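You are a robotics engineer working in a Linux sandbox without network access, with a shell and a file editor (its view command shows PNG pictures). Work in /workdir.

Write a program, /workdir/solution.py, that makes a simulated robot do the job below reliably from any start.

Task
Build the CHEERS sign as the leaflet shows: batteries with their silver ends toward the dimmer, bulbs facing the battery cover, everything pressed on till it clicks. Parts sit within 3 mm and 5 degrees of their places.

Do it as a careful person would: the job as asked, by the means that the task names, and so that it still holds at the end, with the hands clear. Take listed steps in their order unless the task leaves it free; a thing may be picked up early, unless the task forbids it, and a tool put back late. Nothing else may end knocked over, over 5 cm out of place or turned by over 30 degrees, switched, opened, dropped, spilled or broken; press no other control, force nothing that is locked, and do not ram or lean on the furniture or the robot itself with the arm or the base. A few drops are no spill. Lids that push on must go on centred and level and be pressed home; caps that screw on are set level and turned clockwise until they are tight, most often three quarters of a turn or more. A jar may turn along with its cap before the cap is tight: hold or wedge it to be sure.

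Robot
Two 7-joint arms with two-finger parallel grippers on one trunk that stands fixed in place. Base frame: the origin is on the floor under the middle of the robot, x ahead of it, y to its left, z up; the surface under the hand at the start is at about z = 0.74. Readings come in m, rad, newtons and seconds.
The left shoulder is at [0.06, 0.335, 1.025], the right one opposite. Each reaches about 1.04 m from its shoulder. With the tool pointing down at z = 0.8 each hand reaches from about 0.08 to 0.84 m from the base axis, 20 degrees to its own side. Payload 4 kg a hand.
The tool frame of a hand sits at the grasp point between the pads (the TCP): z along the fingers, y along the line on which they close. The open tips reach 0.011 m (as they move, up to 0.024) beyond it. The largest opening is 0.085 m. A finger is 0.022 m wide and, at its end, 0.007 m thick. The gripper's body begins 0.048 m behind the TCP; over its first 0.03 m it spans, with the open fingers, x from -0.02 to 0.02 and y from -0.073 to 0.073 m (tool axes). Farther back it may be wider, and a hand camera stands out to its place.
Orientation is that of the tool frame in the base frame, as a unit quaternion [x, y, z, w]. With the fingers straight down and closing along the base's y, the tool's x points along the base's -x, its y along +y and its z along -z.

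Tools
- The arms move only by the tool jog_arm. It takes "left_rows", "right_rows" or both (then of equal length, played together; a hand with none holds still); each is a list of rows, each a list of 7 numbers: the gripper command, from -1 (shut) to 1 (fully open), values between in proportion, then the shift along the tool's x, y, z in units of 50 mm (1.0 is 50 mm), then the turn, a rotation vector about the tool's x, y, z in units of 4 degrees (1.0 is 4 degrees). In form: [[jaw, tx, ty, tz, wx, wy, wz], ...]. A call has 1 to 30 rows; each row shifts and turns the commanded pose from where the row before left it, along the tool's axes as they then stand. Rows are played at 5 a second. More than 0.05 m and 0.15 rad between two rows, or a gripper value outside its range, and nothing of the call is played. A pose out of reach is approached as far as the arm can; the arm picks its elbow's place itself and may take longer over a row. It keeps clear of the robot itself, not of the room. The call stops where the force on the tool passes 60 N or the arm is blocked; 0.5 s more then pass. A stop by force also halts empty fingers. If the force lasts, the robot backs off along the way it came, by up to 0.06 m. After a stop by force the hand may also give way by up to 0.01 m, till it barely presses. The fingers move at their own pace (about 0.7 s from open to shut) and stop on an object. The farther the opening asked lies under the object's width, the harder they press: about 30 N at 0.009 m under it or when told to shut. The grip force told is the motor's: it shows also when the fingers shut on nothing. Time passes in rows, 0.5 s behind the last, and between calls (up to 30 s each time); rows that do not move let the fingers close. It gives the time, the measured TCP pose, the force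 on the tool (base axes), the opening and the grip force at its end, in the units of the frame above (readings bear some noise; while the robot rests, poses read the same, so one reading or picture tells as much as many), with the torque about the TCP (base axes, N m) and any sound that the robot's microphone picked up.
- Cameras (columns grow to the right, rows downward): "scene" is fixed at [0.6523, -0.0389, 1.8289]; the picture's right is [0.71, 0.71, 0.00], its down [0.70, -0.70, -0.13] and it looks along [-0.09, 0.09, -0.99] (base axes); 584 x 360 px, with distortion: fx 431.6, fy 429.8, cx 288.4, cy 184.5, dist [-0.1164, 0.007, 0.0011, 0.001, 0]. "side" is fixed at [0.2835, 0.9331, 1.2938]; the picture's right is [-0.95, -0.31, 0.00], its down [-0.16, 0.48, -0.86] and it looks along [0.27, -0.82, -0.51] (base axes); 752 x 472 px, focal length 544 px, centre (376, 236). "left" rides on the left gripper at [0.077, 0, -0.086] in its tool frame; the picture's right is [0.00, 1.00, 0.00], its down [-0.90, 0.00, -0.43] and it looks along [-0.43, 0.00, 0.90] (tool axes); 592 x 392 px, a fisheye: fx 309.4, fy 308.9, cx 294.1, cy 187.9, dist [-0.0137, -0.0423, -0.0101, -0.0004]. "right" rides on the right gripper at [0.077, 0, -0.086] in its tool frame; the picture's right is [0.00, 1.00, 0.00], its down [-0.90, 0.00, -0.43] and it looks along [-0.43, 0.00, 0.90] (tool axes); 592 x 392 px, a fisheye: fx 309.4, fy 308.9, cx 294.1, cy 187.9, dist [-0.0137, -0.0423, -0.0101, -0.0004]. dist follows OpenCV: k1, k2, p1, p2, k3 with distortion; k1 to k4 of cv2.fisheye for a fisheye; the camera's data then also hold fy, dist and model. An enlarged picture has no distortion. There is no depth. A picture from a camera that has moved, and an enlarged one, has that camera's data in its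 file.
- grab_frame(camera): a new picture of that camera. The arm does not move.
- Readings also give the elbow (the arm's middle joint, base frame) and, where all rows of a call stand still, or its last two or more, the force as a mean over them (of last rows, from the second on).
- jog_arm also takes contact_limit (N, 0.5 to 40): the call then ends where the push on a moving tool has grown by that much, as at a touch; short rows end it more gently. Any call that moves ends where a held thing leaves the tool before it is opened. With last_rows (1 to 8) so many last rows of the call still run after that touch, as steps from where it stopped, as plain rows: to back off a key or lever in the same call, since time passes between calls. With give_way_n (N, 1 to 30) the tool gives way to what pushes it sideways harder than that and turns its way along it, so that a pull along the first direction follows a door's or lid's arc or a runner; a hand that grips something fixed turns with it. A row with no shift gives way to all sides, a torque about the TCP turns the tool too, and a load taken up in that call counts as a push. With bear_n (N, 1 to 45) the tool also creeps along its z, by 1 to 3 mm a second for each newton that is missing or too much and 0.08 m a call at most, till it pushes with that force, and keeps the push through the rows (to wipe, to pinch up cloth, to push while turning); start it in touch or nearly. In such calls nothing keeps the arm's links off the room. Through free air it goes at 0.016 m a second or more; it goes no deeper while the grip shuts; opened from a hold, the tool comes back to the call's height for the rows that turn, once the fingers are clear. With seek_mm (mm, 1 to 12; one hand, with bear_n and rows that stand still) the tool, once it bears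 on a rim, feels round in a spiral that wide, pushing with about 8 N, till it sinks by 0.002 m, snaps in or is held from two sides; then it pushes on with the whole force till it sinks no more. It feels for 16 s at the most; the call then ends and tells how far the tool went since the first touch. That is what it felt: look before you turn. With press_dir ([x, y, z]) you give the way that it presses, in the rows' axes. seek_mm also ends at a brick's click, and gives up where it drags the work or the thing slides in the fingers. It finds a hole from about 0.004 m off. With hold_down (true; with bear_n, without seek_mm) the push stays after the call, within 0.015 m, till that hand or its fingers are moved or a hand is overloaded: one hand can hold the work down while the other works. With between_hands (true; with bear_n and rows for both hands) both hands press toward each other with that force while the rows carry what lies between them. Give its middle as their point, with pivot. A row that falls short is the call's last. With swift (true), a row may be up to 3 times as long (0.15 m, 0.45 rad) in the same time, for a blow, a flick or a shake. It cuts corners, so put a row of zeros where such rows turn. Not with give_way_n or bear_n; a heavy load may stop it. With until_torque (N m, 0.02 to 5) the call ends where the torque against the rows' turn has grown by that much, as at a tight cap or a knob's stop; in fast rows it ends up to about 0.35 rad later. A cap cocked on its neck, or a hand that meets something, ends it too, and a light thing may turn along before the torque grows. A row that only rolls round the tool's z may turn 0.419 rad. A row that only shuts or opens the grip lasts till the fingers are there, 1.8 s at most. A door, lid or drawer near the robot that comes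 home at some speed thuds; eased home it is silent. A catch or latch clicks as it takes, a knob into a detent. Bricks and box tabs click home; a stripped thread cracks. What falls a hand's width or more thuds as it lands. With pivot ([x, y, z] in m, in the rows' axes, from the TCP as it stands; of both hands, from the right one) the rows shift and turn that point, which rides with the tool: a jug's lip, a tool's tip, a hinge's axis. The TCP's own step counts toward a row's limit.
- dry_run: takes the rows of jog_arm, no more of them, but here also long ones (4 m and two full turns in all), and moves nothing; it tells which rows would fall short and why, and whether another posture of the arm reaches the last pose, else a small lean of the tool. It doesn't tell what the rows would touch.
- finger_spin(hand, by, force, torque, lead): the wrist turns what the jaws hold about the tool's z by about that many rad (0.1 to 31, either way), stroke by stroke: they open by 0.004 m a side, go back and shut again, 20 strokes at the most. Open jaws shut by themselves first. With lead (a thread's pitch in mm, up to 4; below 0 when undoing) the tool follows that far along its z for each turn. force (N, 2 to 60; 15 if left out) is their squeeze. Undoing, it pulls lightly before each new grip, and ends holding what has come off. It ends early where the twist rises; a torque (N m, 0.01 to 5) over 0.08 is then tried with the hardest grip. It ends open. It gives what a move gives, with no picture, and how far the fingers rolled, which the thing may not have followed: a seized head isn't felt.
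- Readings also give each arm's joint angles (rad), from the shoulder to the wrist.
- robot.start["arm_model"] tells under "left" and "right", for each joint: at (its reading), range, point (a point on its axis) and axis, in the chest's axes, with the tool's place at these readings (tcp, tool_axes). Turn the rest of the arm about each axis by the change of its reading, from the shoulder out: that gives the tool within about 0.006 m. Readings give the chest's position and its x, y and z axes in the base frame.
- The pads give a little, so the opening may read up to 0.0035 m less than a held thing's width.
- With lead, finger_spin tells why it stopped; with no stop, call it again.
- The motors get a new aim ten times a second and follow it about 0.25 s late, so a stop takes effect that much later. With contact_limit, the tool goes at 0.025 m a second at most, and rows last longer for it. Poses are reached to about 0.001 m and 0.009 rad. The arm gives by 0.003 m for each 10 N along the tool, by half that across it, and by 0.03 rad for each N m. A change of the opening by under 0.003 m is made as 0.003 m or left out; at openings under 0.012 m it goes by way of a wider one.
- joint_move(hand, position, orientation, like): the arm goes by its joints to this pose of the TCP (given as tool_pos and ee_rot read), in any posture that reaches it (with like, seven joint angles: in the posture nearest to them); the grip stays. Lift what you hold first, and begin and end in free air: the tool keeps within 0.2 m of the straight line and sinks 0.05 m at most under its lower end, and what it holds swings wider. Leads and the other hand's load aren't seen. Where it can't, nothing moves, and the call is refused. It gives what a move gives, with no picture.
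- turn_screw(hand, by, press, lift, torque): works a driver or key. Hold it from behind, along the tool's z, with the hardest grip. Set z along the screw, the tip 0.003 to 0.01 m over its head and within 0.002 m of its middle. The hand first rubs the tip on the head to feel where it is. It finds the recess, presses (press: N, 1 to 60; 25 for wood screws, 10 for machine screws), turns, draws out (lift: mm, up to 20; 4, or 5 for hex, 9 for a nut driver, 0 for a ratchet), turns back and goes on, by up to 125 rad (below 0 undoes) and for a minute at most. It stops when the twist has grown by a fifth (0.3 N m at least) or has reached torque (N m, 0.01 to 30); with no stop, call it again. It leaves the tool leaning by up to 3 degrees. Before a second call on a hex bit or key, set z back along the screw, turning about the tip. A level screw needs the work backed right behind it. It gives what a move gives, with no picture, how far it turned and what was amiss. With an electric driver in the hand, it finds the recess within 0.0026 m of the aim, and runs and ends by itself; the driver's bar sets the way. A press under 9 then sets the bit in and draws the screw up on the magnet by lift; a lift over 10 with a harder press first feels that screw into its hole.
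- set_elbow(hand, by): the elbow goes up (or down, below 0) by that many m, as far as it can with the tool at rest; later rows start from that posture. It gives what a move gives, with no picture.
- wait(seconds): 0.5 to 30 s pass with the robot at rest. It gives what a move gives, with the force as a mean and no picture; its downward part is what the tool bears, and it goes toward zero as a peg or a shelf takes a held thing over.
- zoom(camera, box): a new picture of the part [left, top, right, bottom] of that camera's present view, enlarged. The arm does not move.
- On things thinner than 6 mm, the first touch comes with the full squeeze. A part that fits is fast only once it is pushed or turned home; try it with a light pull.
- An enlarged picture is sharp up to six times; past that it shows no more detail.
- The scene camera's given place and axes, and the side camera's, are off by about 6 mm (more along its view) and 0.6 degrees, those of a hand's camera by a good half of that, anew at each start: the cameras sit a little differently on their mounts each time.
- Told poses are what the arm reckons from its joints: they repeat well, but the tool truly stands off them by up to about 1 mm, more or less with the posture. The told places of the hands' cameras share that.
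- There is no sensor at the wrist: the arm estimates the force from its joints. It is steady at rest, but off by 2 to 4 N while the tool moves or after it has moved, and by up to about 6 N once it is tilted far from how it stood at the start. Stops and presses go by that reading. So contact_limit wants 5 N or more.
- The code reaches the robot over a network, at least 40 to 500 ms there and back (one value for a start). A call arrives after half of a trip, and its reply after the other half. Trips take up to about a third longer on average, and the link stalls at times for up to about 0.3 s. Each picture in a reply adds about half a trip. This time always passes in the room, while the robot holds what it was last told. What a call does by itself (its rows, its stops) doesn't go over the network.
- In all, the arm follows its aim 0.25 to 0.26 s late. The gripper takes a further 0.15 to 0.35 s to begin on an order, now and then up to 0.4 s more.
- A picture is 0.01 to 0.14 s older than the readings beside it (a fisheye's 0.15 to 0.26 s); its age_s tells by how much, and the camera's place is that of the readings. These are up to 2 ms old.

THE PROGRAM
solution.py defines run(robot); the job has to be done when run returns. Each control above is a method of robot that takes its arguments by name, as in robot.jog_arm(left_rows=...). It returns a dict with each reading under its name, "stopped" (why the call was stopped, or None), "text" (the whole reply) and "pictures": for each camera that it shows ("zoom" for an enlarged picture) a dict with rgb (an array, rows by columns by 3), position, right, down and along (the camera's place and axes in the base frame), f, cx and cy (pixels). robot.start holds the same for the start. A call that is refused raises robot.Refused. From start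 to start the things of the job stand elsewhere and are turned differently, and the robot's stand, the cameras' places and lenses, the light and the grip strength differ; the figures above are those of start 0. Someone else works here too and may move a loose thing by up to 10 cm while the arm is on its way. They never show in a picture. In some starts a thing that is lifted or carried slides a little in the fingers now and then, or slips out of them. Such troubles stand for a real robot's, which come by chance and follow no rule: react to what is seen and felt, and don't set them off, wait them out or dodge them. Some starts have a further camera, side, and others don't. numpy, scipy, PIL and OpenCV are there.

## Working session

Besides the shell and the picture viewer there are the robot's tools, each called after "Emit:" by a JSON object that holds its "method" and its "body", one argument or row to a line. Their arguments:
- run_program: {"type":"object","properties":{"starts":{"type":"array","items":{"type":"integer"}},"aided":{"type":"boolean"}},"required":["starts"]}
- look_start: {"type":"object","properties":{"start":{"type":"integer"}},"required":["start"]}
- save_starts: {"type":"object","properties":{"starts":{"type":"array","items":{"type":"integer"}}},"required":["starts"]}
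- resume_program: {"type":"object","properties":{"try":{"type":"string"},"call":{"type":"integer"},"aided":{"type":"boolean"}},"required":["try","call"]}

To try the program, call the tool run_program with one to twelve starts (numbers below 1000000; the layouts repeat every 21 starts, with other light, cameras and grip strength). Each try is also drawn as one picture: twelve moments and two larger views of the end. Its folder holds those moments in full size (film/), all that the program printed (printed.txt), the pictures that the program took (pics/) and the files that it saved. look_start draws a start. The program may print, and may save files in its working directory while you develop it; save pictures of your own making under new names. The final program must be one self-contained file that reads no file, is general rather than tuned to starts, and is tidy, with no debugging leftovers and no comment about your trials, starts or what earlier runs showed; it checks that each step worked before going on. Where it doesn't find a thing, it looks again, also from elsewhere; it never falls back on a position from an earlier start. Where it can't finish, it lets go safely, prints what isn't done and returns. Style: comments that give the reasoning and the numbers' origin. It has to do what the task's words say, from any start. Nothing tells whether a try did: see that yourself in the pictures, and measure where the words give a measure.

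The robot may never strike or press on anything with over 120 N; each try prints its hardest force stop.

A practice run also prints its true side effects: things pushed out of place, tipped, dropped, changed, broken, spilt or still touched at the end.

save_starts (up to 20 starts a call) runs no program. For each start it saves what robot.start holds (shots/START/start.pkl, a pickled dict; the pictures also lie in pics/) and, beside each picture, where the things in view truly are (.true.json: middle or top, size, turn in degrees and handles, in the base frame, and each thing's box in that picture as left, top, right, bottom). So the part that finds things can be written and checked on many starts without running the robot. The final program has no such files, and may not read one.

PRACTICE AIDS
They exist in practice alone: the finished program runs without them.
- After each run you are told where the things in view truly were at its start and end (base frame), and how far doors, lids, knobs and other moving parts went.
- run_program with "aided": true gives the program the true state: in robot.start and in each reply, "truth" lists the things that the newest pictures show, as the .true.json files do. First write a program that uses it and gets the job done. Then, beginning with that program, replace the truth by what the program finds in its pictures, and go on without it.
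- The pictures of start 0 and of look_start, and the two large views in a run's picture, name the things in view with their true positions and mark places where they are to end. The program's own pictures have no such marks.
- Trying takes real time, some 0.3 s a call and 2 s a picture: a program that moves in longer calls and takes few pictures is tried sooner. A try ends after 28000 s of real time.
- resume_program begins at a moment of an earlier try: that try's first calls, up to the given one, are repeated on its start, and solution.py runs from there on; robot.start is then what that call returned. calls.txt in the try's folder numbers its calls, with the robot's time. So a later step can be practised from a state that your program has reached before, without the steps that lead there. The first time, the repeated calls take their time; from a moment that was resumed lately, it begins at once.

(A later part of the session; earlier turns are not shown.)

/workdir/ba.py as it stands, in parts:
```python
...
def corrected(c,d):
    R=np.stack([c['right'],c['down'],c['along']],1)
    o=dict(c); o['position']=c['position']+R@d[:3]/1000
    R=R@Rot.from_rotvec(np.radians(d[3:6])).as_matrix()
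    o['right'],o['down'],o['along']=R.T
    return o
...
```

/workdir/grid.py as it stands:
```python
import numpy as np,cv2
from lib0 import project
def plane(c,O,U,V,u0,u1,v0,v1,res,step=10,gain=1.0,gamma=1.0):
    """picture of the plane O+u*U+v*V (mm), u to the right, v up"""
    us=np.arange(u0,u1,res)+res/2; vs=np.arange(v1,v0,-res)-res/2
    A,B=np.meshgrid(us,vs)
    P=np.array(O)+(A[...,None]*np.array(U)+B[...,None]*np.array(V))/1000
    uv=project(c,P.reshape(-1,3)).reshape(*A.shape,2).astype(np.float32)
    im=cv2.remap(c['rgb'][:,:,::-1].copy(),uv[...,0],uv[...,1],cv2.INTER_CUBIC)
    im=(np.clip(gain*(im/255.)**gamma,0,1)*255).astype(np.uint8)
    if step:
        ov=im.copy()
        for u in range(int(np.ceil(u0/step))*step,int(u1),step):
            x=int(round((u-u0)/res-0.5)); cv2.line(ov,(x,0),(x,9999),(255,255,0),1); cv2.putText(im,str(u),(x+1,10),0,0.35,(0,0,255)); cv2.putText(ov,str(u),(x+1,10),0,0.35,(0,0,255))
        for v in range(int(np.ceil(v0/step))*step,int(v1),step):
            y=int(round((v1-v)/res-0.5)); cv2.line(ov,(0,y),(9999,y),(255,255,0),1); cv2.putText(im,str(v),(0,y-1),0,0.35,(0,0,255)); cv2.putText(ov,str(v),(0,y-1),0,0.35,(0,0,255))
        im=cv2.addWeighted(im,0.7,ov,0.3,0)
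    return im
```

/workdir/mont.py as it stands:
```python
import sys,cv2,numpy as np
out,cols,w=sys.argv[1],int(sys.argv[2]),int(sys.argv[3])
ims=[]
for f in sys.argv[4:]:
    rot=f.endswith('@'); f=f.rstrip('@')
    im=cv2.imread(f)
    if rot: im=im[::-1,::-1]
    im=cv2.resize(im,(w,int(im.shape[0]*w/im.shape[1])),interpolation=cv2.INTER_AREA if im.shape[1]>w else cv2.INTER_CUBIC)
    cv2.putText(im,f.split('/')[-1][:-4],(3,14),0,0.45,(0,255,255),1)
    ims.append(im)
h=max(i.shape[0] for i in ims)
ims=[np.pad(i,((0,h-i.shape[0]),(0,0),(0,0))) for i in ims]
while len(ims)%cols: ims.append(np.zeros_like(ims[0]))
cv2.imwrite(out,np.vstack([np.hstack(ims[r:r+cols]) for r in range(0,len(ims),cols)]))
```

```bash
mkdir -p /workdir/src; cd /workdir; cat > src/exp_core.py <<'EOF'
import pickle
import cv2
import numpy as np
from scipy.spatial.transform import Rotation

def shift(x=0.0, y=0.0, z=0.0):
    T = np.eye(4); T[:3, 3] = x, y, z
    return T
def turn(axis, degrees):
    T = np.eye(4); T[:3, :3] = Rotation.from_euler(axis, degrees, degrees=True).as_matrix()
    return T
inv = np.linalg.inv
def apply(T, P): return P @ T[:3, :3].T + T[:3, 3]
def rotvec(T): return Rotation.from_matrix(T[:3, :3]).as_rotvec()
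def wrap(a): return (a + np.pi) % (2 * np.pi) - np.pi
DOWN = turn('y', 180)
def down(p, yaw=0, pitch=0): return shift(*p) @ turn('z', yaw) @ turn('y', pitch) @ DOWN
SH = np.array([60., 330, 1025]); A1, A2, L1, L2, L3 = 11.8, -13.0, 420.8, 314.3, 309.5
LO = np.array([-3.054, -2.199, -3.054, 0.035, -3.054, -2.042, -3.054]); HI = -LO; HI[3] = 2.53
def rz(a):
    c, s, o = np.cos(a), np.sin(a), np.zeros_like(a)
    return np.stack([c, -s, o, s, c, o, o, o, o + 1], -1).reshape(*a.shape, 3, 3)
def ry(a):
    c, s, o = np.cos(a), np.sin(a), np.zeros_like(a)
    return np.stack([c, o, s, o, o + 1, o, -s, o, c], -1).reshape(*a.shape, 3, 3)
class Arm:
    def __init__(s, robot, side):
        s.robot, s.side = robot, side
        s.M = np.diag([1., 1 if side == 'left' else -1, 1, 1]); s.jaw = 1.0
        s.read(robot.start)
    def read(s, o):
        s.o = o
        s.T = shift(*1000 * np.array(o[s.side + '_tool_pos'])); s.T[:3, :3] = Rotation.from_quat(o[s.side + '_ee_rot']).as_matrix()
        s.q = np.array(o[s.side + '_joint angles']); s.width = 1000 * o[s.side + '_width']; s.F = np.array(o[s.side + '_wrist_force'])
        return o
    def fk(s, q):
        q = np.atleast_2d(q).T
        R2 = rz(-q[0]) @ ry(q[1]); R4 = R2 @ rz(q[2]) @ ry(q[3]); R = R4 @ rz(q[4]) @ ry(q[5]) @ rz(q[6] + np.pi)
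        e = SH + R2 @ [0, A1, L1]; w = e + R4 @ [0, A2, L2]
        T = np.tile(np.eye(4), (len(e), 1, 1)); T[:, :3, :3] = R; T[:, :3, 3] = w + L3 * R[:, :, 2]
        return s.M @ T @ s.M, e @ s.M[:3, :3], w @ s.M[:3, :3]
    def ik(s, T, sw=np.linspace(-1.2, 1.2, 13)):
        T = s.M @ T @ s.M
        d = T[:3, 3] - L3 * T[:3, 2] - SH
        A, B = 2 * L1 * L2, 2 * A1 * L2 * np.sin(sw)
        C = d @ d - A1**2 - A2**2 - L1**2 - L2**2 - 2 * A1 * A2 * np.cos(sw)
        with np.errstate(invalid='ignore'):
            q4 = np.arctan2(B, A) + np.arccos(C / np.hypot(A, B))
            v = (rz(sw) @ ry(q4)) @ [0, A2, L2] + [0, A1, L1]
            q2 = np.arccos(d[2] / np.hypot(v[:, 0], v[:, 2])) - np.arctan2(v[:, 0], v[:, 2])
        u = np.einsum('nij,nj->ni', ry(q2), v)
        t1 = np.arctan2(d[1], d[0]) - np.arctan2(u[:, 1], u[:, 0])
        W = (rz(t1) @ ry(q2) @ rz(sw) @ ry(q4)).transpose(0, 2, 1) @ T[:3, :3]
        q5, q6, q7 = np.arctan2(W[:, 1, 2], W[:, 0, 2]), np.arccos(np.clip(W[:, 2, 2], -1, 1)), np.arctan2(W[:, 2, 1], -W[:, 2, 0]) - np.pi
        Q = wrap(np.r_[np.c_[-t1, q2, sw, q4, q5, q6, q7], np.c_[-t1, q2, sw, q4, q5 + np.pi, -q6, q7 + np.pi]])
        return Q[((Q > LO + 0.12) & (Q < HI - 0.12)).all(1)]
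    def best(s, T):
        Q = s.ik(T)
        return Q[np.argmin(Q[:, 2]**2 + 0.3 * Q[:, 4]**2 + 0.2 * Q[:, 6]**2)] if len(Q) else None
    def jm(s, T, q=None):
        q = s.best(T) if q is None else q
        if q is None: print('NO IK', T[:3, 3]); return None
        Ts = s.fk(np.linspace(s.q, q, 30))[0][:, :3, 3]
        a, b = Ts[0], Ts[-1]; t = np.clip((Ts - a) @ (b - a) / max((b - a) @ (b - a), 1), 0, 1)
        info = 'dev %.0f sink %.0f' % (np.linalg.norm(Ts - a - t[:, None] * (b - a), axis=1).max(), min(a[2], b[2]) - Ts[:, 2].min())
        t0 = s.o['time_s']; dq = abs(q - s.q).max()
        try:
            s.read(s.robot.joint_move(hand=s.side, position=(T[:3, 3] / 1000).tolist(), orientation=Rotation.from_matrix(T[:3, :3]).as_quat().tolist(), like=q.tolist()))
        except s.robot.Refused as e:
            print('REFUSED', info, e); return None
        print('jm', info, 'dt %.1f dqmax %.2f' % (s.o['time_s'] - t0, dq), 'dq', np.round(s.q - q, 2), s.err(T), s.o['stopped'])
        return s.o
    def err(s, T): return 'err %s %s' % (np.round(s.T[:3, 3] - T[:3, 3], 1), np.round(np.degrees(rotvec(s.T @ inv(T))), 2))
    def jog(s, T, step=30., still=0, **kw):
        D = inv(s.T) @ T; rv = rotvec(D)
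        n = int(min(30 - still, max(1, np.ceil(np.linalg.norm(D[:3, 3]) / step), np.ceil(np.linalg.norm(rv) / 0.1))))
        rows = [[s.jaw, *Rotation.from_rotvec(-rv * i / n).apply(D[:3, 3]) / n / 50, *np.degrees(rv) / n / 4] for i in range(n)]
        rows += [[s.jaw, 0, 0, 0, 0, 0, 0]] * still
        s.read(s.robot.jog_arm(**{s.side + '_rows': np.array(rows).tolist()}, **kw))
        print('jog', np.round(T[:3, 3], 1), s.err(T), s.F, 'w', s.width, s.o['stopped'], s.o.get('sound'))
        return s.o
    def still(s, n, **kw):
        s.read(s.robot.jog_arm(**{s.side + '_rows': [[s.jaw, 0, 0, 0, 0, 0, 0]] * n}, **kw)); return s.o
    def grip(s, mm):
        s.jaw = float(np.clip(mm / 42.5 - 1, -1, 1)); s.still(1)
        print('grip', mm, s.width, s.o[s.side + '_finger_force'], s.F)
    def shot(s, name, half=125, cy=170):
        o = s.robot.zoom(camera=s.side, box=[294 - half, cy - half, 294 + half, cy + half]) if half else s.robot.grab_frame(camera=s.side)
        c = o['pictures']['zoom' if half else s.side]
        cv2.imwrite(name + '.png', c['rgb'][:, :, ::-1]); pickle.dump(o, open(name + '.pkl', 'wb'))
        return c
def aim(P, yaw, pitch, dist):
    T = down((0, 0, 0), yaw, pitch)
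    return shift(*np.array(P) - T[:3, :3] @ (np.array([77, 0, -86]) + dist * np.array([-0.43, 0, 0.903]))) @ T
EOF
cat src/exp_core.py > solution.py; cat >> solution.py <<'EOF'
def run(robot):
    L,R=Arm(robot,'left'),Arm(robot,'right')
    for A in (L,R): print(np.round(A.fk(A.q)[0][0]-A.T,3))
    for A,items in [(L,[('H',[661,315]),('E',[721,402]),('R',[596,516]),('S',[423,298]),('B',[438,148])]),(R,[('C',[428,-22]),('K',[475,-129]),('N',[463,76]),('V',[729,32])])]:
        for n,P in items:
            for j,(yaw,pitch) in enumerate([(0,20 if P[0]<650 else 0 if n!='V' else -10),(0,-20),(90,-15),(-90,-15)]):
                if A.jm(aim(P+[755],yaw,pitch,230 if n!='V' else 300)): A.shot(f'{n}{j}',80 if n!='V' else 110,170)
        A.jm(down((400,330*A.M[1,1],1000)))
    print(A.o['text'])
    R.jm(down((450,-100,950)))
    L.jm(down((450,150,1000),-90,-64))
    for yaw in (0,90):
        R.jm(down((450,-100,950),yaw))
        for j,w in enumerate([85,55,25,0]):
            R.grip(w); R.still(3); L.shot(f'g{yaw}_{j}',130,170)
            if yaw==0: R.shot(f'own{j}',0); R.shot(f'ownz{j}',160,230)
EOF
```

```text
(no output)
```

Emit:
{"method": "run_program", "body": {
  "starts": [0],
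  "aided": true
}}

```text
start 0: the program ran to its end; ended at 312 s after 106 calls; force stops 0; side effects: none; picture: runs/005_start0/film.png
truly, at the start (base frame, m): battery middle [0.633, 0.06, 0.747], turned -111.0 degrees; battery middle [0.577, 0.435, 0.747], turned 123.0 degrees; battery middle [0.438, 0.148, 0.747], turned -66.0 degrees; battery cover middle [0.729, 0.032, 0.751], turned 100.0 degrees; dimmer knob middle [0.463, 0.076, 0.749], turned 169.0 degrees; shamrock middle [0.475, -0.129, 0.751], turned -91.0 degrees; c letter middle [0.428, -0.022, 0.751], turned 163.0 degrees; h letter middle [0.661, 0.315, 0.751], turned -93.0 degrees; e letter middle [0.721, 0.402, 0.751], turned 33.0 degrees; e letter middle [0.58, -0.291, 0.751], turned -113.0 degrees; r letter middle [0.596, 0.516, 0.751], turned 72.0 degrees; s letter middle [0.423, 0.298, 0.751], turned -56.0 degrees; shamrock middle [0.345, -0.157, 0.751], turned 93.0 degrees; sign base middle [0.555, 0.15, 0.762], turned -90.0 degrees; cell rest middle [0.665, 0.15, 0.743], turned -90.0 degrees
truly, at the end (base frame, m): battery middle [0.633, 0.06, 0.747], turned -111.0 degrees; battery middle [0.577, 0.435, 0.747], turned 123.0 degrees; battery middle [0.438, 0.148, 0.747], turned -66.0 degrees; battery cover middle [0.729, 0.032, 0.751], turned 100.0 degrees; dimmer knob middle [0.463, 0.076, 0.749], turned 169.0 degrees; shamrock middle [0.475, -0.129, 0.751], turned -91.0 degrees; c letter middle [0.428, -0.022, 0.751], turned 163.0 degrees; h letter middle [0.661, 0.315, 0.751], turned -93.0 degrees; e letter middle [0.721, 0.402, 0.751], turned 33.0 degrees; e letter middle [0.58, -0.291, 0.751], turned -113.0 degrees; r letter middle [0.596, 0.516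, 0.751], turned 72.0 degrees; s letter middle [0.423, 0.298, 0.751], turned -56.0 degrees; shamrock middle [0.345, -0.157, 0.751], turned 93.0 degrees; sign base middle [0.555, 0.15, 0.762], turned -90.0 degrees; cell rest middle [0.665, 0.15, 0.743], turned -90.0 degrees
0.9] [-0.07 -0.08  0.25] None
jm dev 18 sink 7 dt 3.6 dqmax 0.96 dq [ 0.    0.   -0.   -0.    0.    0.01 -0.  ] err [ 0.1 -0.4  0.4] [-0.34 -0.04 -0.06] None
jm dev 26 sink 11 dt 11.2 dqmax 3.55 dq [ 0.02 -0.    0.02  0.   -0.01 -0.    0.01] err [-0.7 -0.2  0.2] [-0.13 -0.26  0.13] None
jm dev 12 sink 8 dt 7.9 dqmax 2.43 dq [-0.    0.   -0.01 -0.    0.01  0.01 -0.01] err [ 0.1 -0.2  0.4] [-0.11  0.14 -0.18] None
jm dev 10 sink 0 dt 6.3 dqmax 1.83 dq [-0.01  0.   -0.02 -0.    0.02  0.   -0.01] err [ 0.  -0.2 -0.3] [-0.02  0.13  0.23] None
jm dev 2 sink 0 dt 2.0 dqmax 0.41 dq [-0.01  0.   -0.01 -0.    0.01  0.   -0.01] err [-0.2  0.4 -0.2] [ 0.13 -0.04 -0.09] None
jm dev 11 sink 6 dt 12.5 dqmax 4.04 dq [ 0.01 -0.01  0.03  0.01 -0.03 -0.01  0.01] err [ 0.2  0.1 -0.1] [ 0.11 -0.18  0.14] None
NO IK [729.         130.08378441 920.14109494]
jm dev 87 sink 0 dt 14.6 dqmax 4.71 dq [-0.01 -0.   -0.01  0.    0.   -0.   -0.  ] err [-0.2  0.1  0.2] [ 0.11 -0.23 -0.23] None
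time_s: 258.8
left_tool_pos: [0.3999, 0.3299, 0.9997]
left_ee_rot: [0.0, 1.0, -0.002, 0.001]
left_wrist_force: [-1.5, 1.3, 0.0]
left_moment: [-0.19, -0.21, 0.08]
left_width: 0.0851
left_finger_force: 0.1
left_joint angles: [-0.834, 0.255, -1.007, 1.854, 0.23, 1.159, 2.89]
left_elbow: [0.122, 0.4098, 1.4331]
right_tool_pos: [0.3998, -0.3299, 1.0002]
right_ee_rot: [0.002, 1.0, 0.001, 0.002]
right_wrist_force: [2.4, -2.0, -0.2]
right_moment: [0.42, 0.37, 0.02]
right_width: 0.0851
right_finger_force: 0.1
right_joint angles: [-0.834, 0.253, -1.012, 1.855, 0.234, 1.157, 2.882]
right_elbow: [0.1209, -0.41, 1.434]
chest position: [0.0002, -0.0001, 1.0249]
chest axes: [[1.0, 0.0, 0.0], [0.0, 1.0, 0.0], [0.0, 0.0, 1.0]]
jm dev 18 sink 0 dt 3.8 dqmax 1.23 dq [-0.02  0.   -0.03 -0.    0.02  0.   -0.02] err [ 0.1 -0.1 -0.1] [ 0.    0.11 -0.23] None
jm dev 77 sink 24 dt 131.1 dqmax 3.53 dq [-0.02  0.   -0.03 -0.    0.01 -0.   -0.  ] err [0.1 0.4 0. ] [-0.3  -0.02 -0.18] None
jm dev 0 sink 0 dt 11.8 dqmax 0.03 dq [-0.02  0.   -0.03 -0.    0.02  0.   -0.01] err [ 0.1 -0.4  0.1] [ 0.    0.   -0.23] None
grip 85 85.1 0.0 [ 2.2 -0.9 -0.7]
grip 55 55.300000000000004 0.0 [ 2.7 -1.  -0.5]
grip 25 25.2 0.2 [ 2.6 -1.1 -0.5]
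grip 0 0.0 22.0 [ 2.7 -1.1 -0.6]
jm dev 3 sink 3 dt 14.3 dqmax 4.52 dq [ 0.01 -0.    0.02  0.   -0.01  0.    0.01] err [ 0.  -0.4 -0.2] [-0.  0.  0.] None
grip 85 85.1 0.0 [ 1.4 -0.9  0. ]
grip 55 55.300000000000004 0.1 [ 1.4 -0.9 -0.1]
grip 25 25.2 0.2 [ 1.4 -1.  -0.1]
grip 0 0.0 23.0 [ 1.4 -0.9 -0.1]
```

```bash
cd /workdir; head -50 runs/005_start0/printed.txt | cut -c1-200; R=runs/005_start0; python3 mont.py v/b.png 4 450 $R/g0_?.png $R/g90_?.png $R/ownz?.png;  python3 mont.py v/a.png 8 240 $R/[HERSCKBNV]?.png
```

```text
[[-0.     0.002  0.001  0.229]
 [ 0.002  0.     0.    -0.073]
 [-0.001  0.     0.     0.889]
 [ 0.     0.     0.     0.   ]]
[[ 0.    -0.     0.001  0.156]
 [-0.    -0.    -0.001 -0.488]
 [-0.001 -0.001  0.     0.243]
 [ 0.     0.     0.     0.   ]]
jm dev 28 sink 0 dt 2.2 dqmax 0.46 dq [-0.01  0.   -0.02 -0.    0.01  0.   -0.01] err [ 0.2  0.4 -0.2] [-0.11  0.11  0.23] None
jm dev 13 sink 0 dt 3.0 dqmax 0.70 dq [-0.    0.   -0.01 -0.    0.02  0.01 -0.03] err [ 0.1 -0.2 -0.2] [ 0.32 -0.04  0.17] None
jm dev 31 sink 8 dt 4.9 dqmax 1.35 dq [-0.01 -0.   -0.02  0.    0.01  0.   -0.01] err [ 0.  -0.2 -0.2] [-0.05  0.    0.  ] None
jm dev 12 sink 9 dt 8.1 dqmax 2.50 dq [ 0.01  0.    0.02 -0.   -0.02  0.01  0.01] err [-0.2 -0.  -0.4] [-0.11  0.16 -0.02] None
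jm dev 7 sink 2 dt 5.6 dqmax 1.59 dq [ 0.    0.    0.02 -0.01 -0.01  0.01  0.01] err [-0.1  0.3  0.5] [-0.11  0.23 -0.11] None
jm dev 12 sink 0 dt 3.2 dqmax 0.74 dq [ 0.01  0.    0.01  0.   -0.02  0.01  0.02] err [ 0.3  0.  -0.3] [ 0.04 -0.04 -0.23] None
jm dev 34 sink 14 dt 12.3 dqmax 3.94 dq [-0.01  0.   -0.03 -0.    0.02  0.01 -0.01] err [ 0.1 -0.3  0.3] [-0.05 -0.02  0.16] None
jm dev 10 sink 10 dt 8.6 dqmax 2.65 dq [ 0.   -0.    0.01  0.   -0.01 -0.    0.  ] err [0.  0.1 0.1] [ 0.13 -0.08  0.01] None
jm dev 8 sink 4 dt 5.4 dqmax 1.56 dq [ 0.01  0.    0.02 -0.01 -0.02  0.01  0.  ] err [-0.2  0.3 -0.3] [0.15 0.15 0.21] None
jm dev 24 sink 3 dt 4.7 dqmax 1.32 dq [ 0.    0.    0.01 -0.   -0.01  0.01  0.01] err [0.2 0.2 0.1] [-0.25 -0.04  0.07] None
jm dev 28 sink 11 dt 11.4 dqmax 3.63 dq [-0.01 -0.   -0.02  0.    0.02 -0.   -0.01] err [-0.1  0.1 -0.4] [-0.13 -0.26  0.13] None
jm dev 11 sink 9 dt 8.0 dqmax 2.44 dq [ 0.01  0.    0.03 -0.01 -0.02  0.01  0.01] err [ 0.5 -0.  -0.2] [-0.03  0.24 -0.03] None
jm dev 29 sink 1 dt 12.0 dqmax 3.82 dq [-0.02  0.   -0.03 -0.    0.02  0.   -0.02] err [0.3 0.1 0.2] [ 0.25 -0.08  0.07] None
NO IK [360.80030036 298.         861.86095388]
jm dev 7 sink 3 dt 6.5 dqmax 1.92 dq [ 0.01 -0.    0.01  0.   -0.   -0.    0.01] err [ 0.3 -0.2  0.3] [-0.05 -0.12 -0.34] None
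jm dev 16 sink 8 dt 6.6 dqmax 1.97 dq [ 0.01 -0.    0.02  0.   -0.01  0.    0.01] err [-0.4 -0.3  0.1] [0.06 0.01 0.08] None
jm dev 12 sink 0 dt 11.8 dqmax 3.77 dq [-0.01  0.   -0.02 -0.    0.01  0.   -0.01] err [ 0.3 -0.4  0.1] [ 0.11 -0.08 -0.02] None
jm dev 33 sink 3 dt 3.9 dqmax 1.00 dq [ 0.03 -0.    0.04  0.   -0.03 -0.01  0.04] err [-0.2 -0.2 -0.3] [ 0.02 -0.04 -0.11] None
jm dev 28 sink 0 dt 3.9 dqmax 1.01 dq [-0.01  0.   -0.02 -0.    0.01  0.   -0.01] err [-0.2  0.3 -0.3] [0.03 0.06 0.17] None
jm dev 13 sink 8 dt 7.0 dqmax 2.13 dq [ 0.01 -0.    0.01  0.   -0.01 -0.    0.01] err [0.2 0.1 0. ] [-0.11 -0.14  0.18] None
jm dev 16 sink 0 dt 13.3 dqmax 4.26 dq [-0.01  0.   -0.01  0.   -0.   -0.    0.  ] err [-0.1 -0.1 -0.2] [-0.23 -0.11 -0.  ] None
jm dev 8 sink 0 dt 145.4 dqmax 0.90 dq [-0.01  0.   -0.02  0.    0.01 -0.   -0.01] err [ 0.1 -0.1 -0.5] [0.   0.04 0.  ] None
jm dev 22 sink 7 dt 3.6 dqmax 0.90 dq [ 0.02  0.    0.01 -0.01 -0.01  0.01  0.02] err [-0.5  0.8  0.4] [-0.38 -0.04  0.17] None
jm dev 33 sink 12 dt 10.2 dqmax 3.23 dq [ 0. -0.  0.  0.  0. -0. -0.] err [-0.1 -0.5  0.1] [-0.14 -0.25  0.05] None
jm dev 15 sink 8 dt 7.3 dqmax 2.21 dq [-0.03  0.   -0.04 -0.01  0.02  0.01 -0.02] err [0.1 0.4 0.2] [ 0.05  0.3  -0.2 ] None
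jm dev 7 sink 1 dt 7.1 dqmax 2.12 dq [-0.    0.   -0.01  0.    0.01 -0.   -0.01] err [ 0.4 -0.2 -0.4] [-0.21 -0.08  0.15] None
jm dev 34 sink 3 dt 3.8 dqmax 1.01 dq [ 0.02 -0.    0.02 -0.   -0.01 -0.    0.01] err [-0.1  0.3  0.3] [-0.23 -0.04 -0.04] None
jm dev 35 sink 11 dt 10.2 dqmax 3.18 dq [ 0.03 -0.    0.04 -0.   -0.02  0.01  0.02] err [-0.1  0.4 -0.3] [-0.3   0.05  0.25] None
jm dev 13 sink 8 dt 7.4 dqmax 2.22 dq [-0.02 -0.   -0.03  0.    0.01 -0.   -0.01] err [-0.3 -0.4  0. ] [ 0.22 -0.01 -0.08] None
jm dev 7 sink 2 dt 5.7 dqmax 1.66 dq [-0.01  0.   -0.05 -0.    0.04  0.   -0.02] err [-0.2  0.4  0.9] [-0.07 -0.08  0.25] None
jm dev 18 sink 7 dt 3.6 dqmax 0.96 dq [ 0.    0.   -0.   -0.    0.    0.01 -0.  ] err [ 0.1 -0.4  0.4] [-0.34 -0.04 -0.06] None
jm dev 26 sink 11 dt 11.2 dqmax 3.55 dq [ 0.02 -0.    0.02  0.   -0.01 -0.    0.01] err [-0.7 -0.2  0.2] [-0.13 -0.26  0.13] None
jm dev 12 sink 8 dt 7.9 dqmax 2.43 dq [-0.    0.   -0.01 -0.    0.01  0.01 -0.01] err [ 0.1 -0.2  0.4] [-0.11  0.14 -0.18] None
jm dev 10 sink 0 dt 6.3 dqmax 1.83 dq [-0.01  0.   -0.02 -0.    0.02  0.   -0.01] err [ 0.  -0.2 -0.3] [-0.02  0.13  0.23] None
jm dev 2 sink 0 dt 2.0 dqmax 0.41 dq [-0.01  0.   -0.01 -0.    0.01  0.   -0.01] err [-0.2  0.4 -0.2] [ 0.13 -0.04 -0.09] None
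jm dev 11 sink 6 dt 12.5 dqmax 4.04 dq [ 0.01 -0.01  0.03  0.01 -0.03 -0.01  0.01] err [ 0.2  0.1 -0.1] [ 0.11 -0.18  0.14] None
NO IK [729.         130.08378441 920.14109494]
jm dev 87 sink 0 dt 14.6 dqmax 4.71 dq [-0.01 -0.   -0.01  0.    0.   -0.   -0.  ] err [-0.2  0.1  0.2] [ 0.11 -0.23 -0.23] None
time_s: 258.8
left_tool_pos: [0.3999, 0.3299, 0.9997]
left_ee_rot: [0.0, 1.0, -0.002, 0.001]
left_wrist_force: [-1.5, 1.3, 0.0]
```

View /workdir/v/b.png

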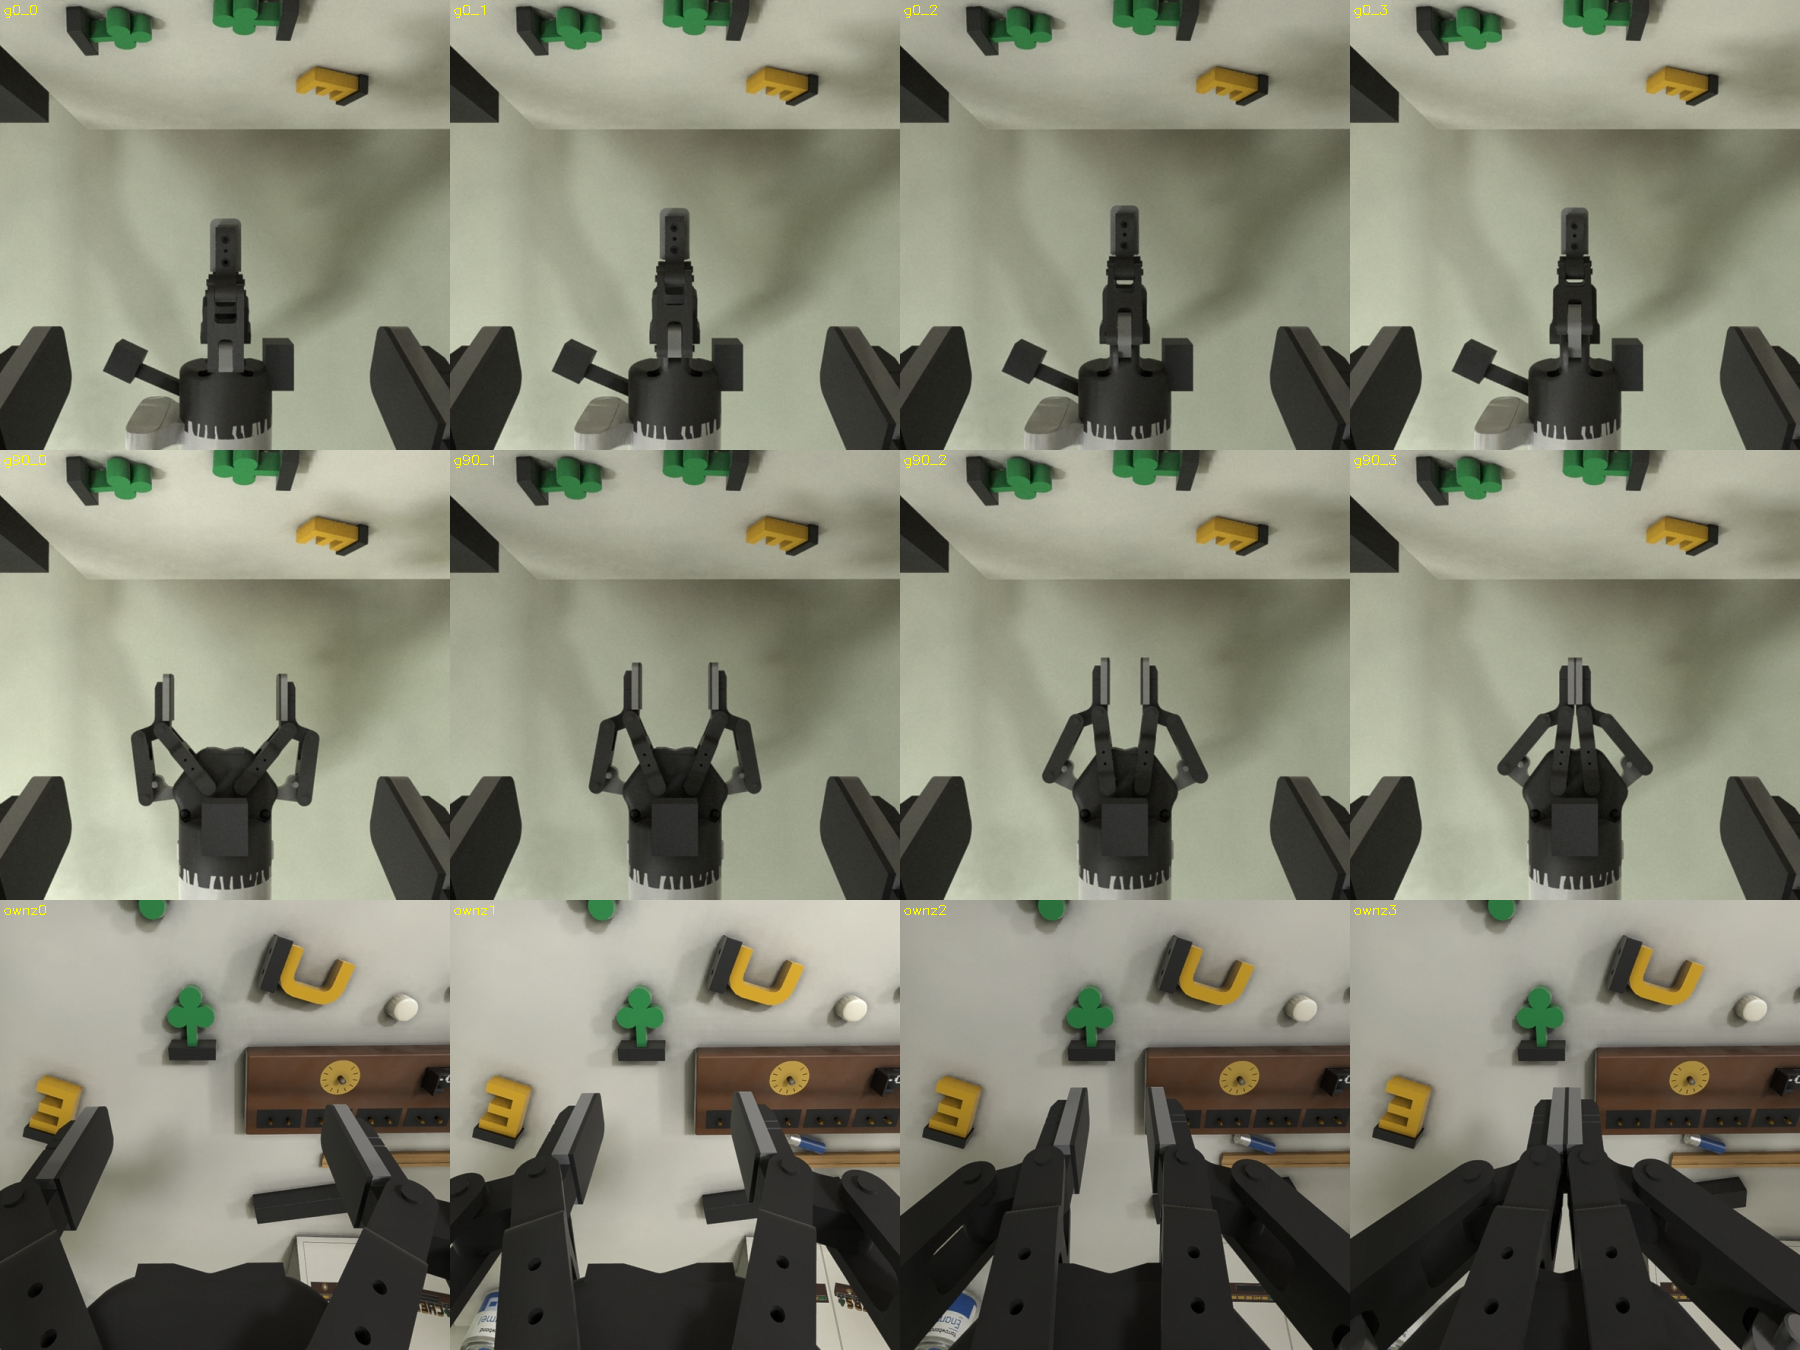

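View /workdir/v/a.png

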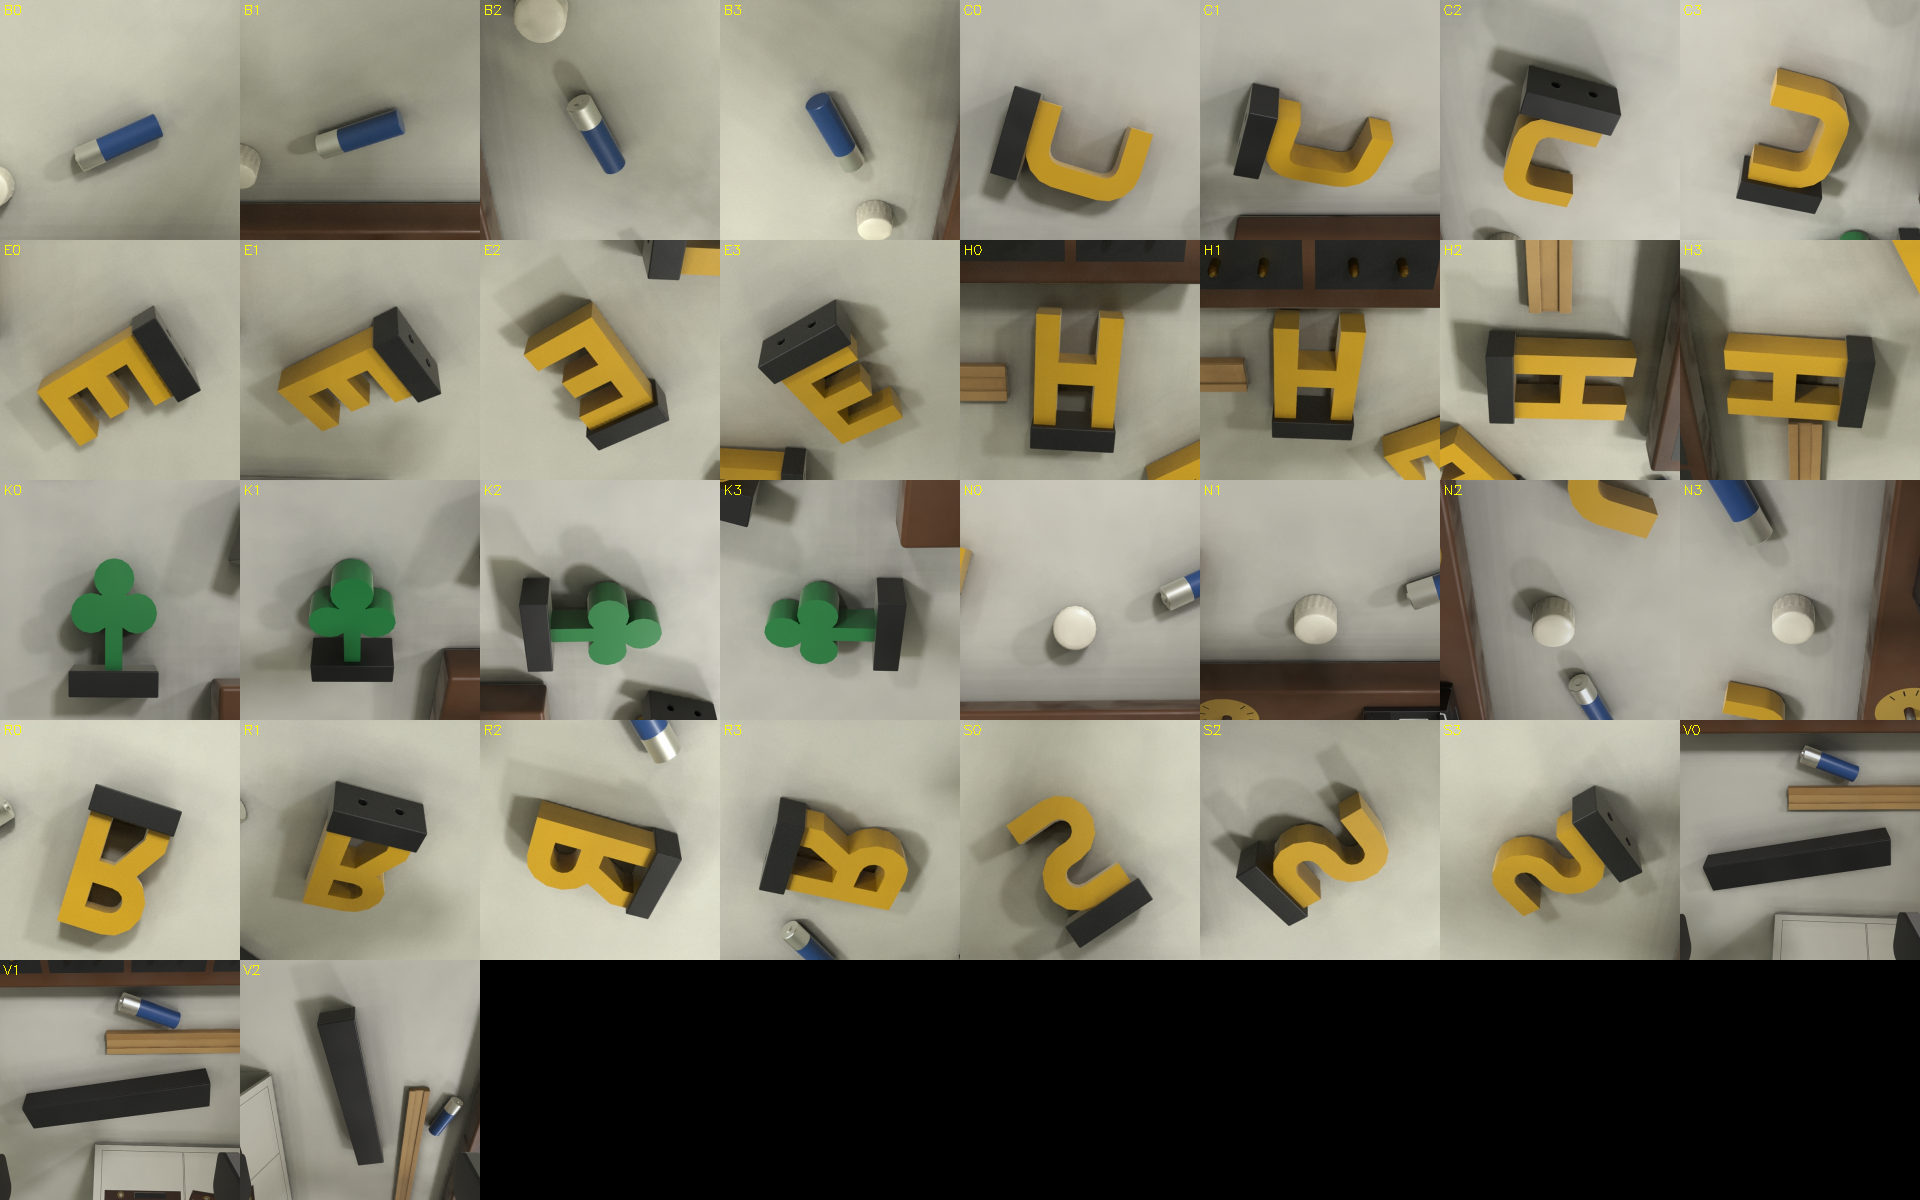

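```bash
cd /workdir; python3 -c "
from grid import *
from ba import corrected
import pickle
from scipy.spatial.transform import Rotation as Rot
cal=np.load('cal0_left.npy')
ims=[]
for n,U,off in [('g0_0',0,0),('g90_0',1,0),('g90_2',1,0),('g90_3',1,0)]:
    o=pickle.load(open(f'runs/005_start0/{n}.pkl','rb'))
    R=Rot.from_quat(o['right_ee_rot']).as_matrix()
    ims.append(plane(corrected(o['pictures']['zoom'],cal),o['right_tool_pos'],R[:,U],R[:,2],-80,110 if U==0 else 80,-190,35,0.33,gamma=0.6))
cv2.imwrite('v/a.png',np.hstack(ims))
ims=[]
T={'H':([.661,.315],-93),'E':([.721,.402],33),'R':([.596,.516],72),'S':([.423,.298],-56),'C':([.428,-.022],163),'K':([.475,-.129],-91)}
for n,(p,yaw) in T.items():
    o=pickle.load(open(f'runs/005_start0/{n}0.pkl','rb'))
    a=np.radians(yaw); U=np.array([np.cos(a),np.sin(a),0]); V=np.array([np.sin(a),-np.cos(a),0])
    c=o['pictures']['zoom']
    if n in 'HERS': c=corrected(c,cal)
    ims.append(plane(c,np.r_[p,0.758]-V*0.038,U,V,-35,35,-8,85,0.12,step=5,gamma=0.8))
cv2.imwrite('v/b.png',np.vstack([np.hstack(ims[:3]),np.hstack(ims[3:])]))
"
```

```text
Traceback (most recent call last):
  File "<string>", line 10, in <module>
    R=Rot.from_quat(o['right_ee_rot']).as_matrix()
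                    ~^^^^^^^^^^^^^^^^
KeyError: 'right_ee_rot'
```

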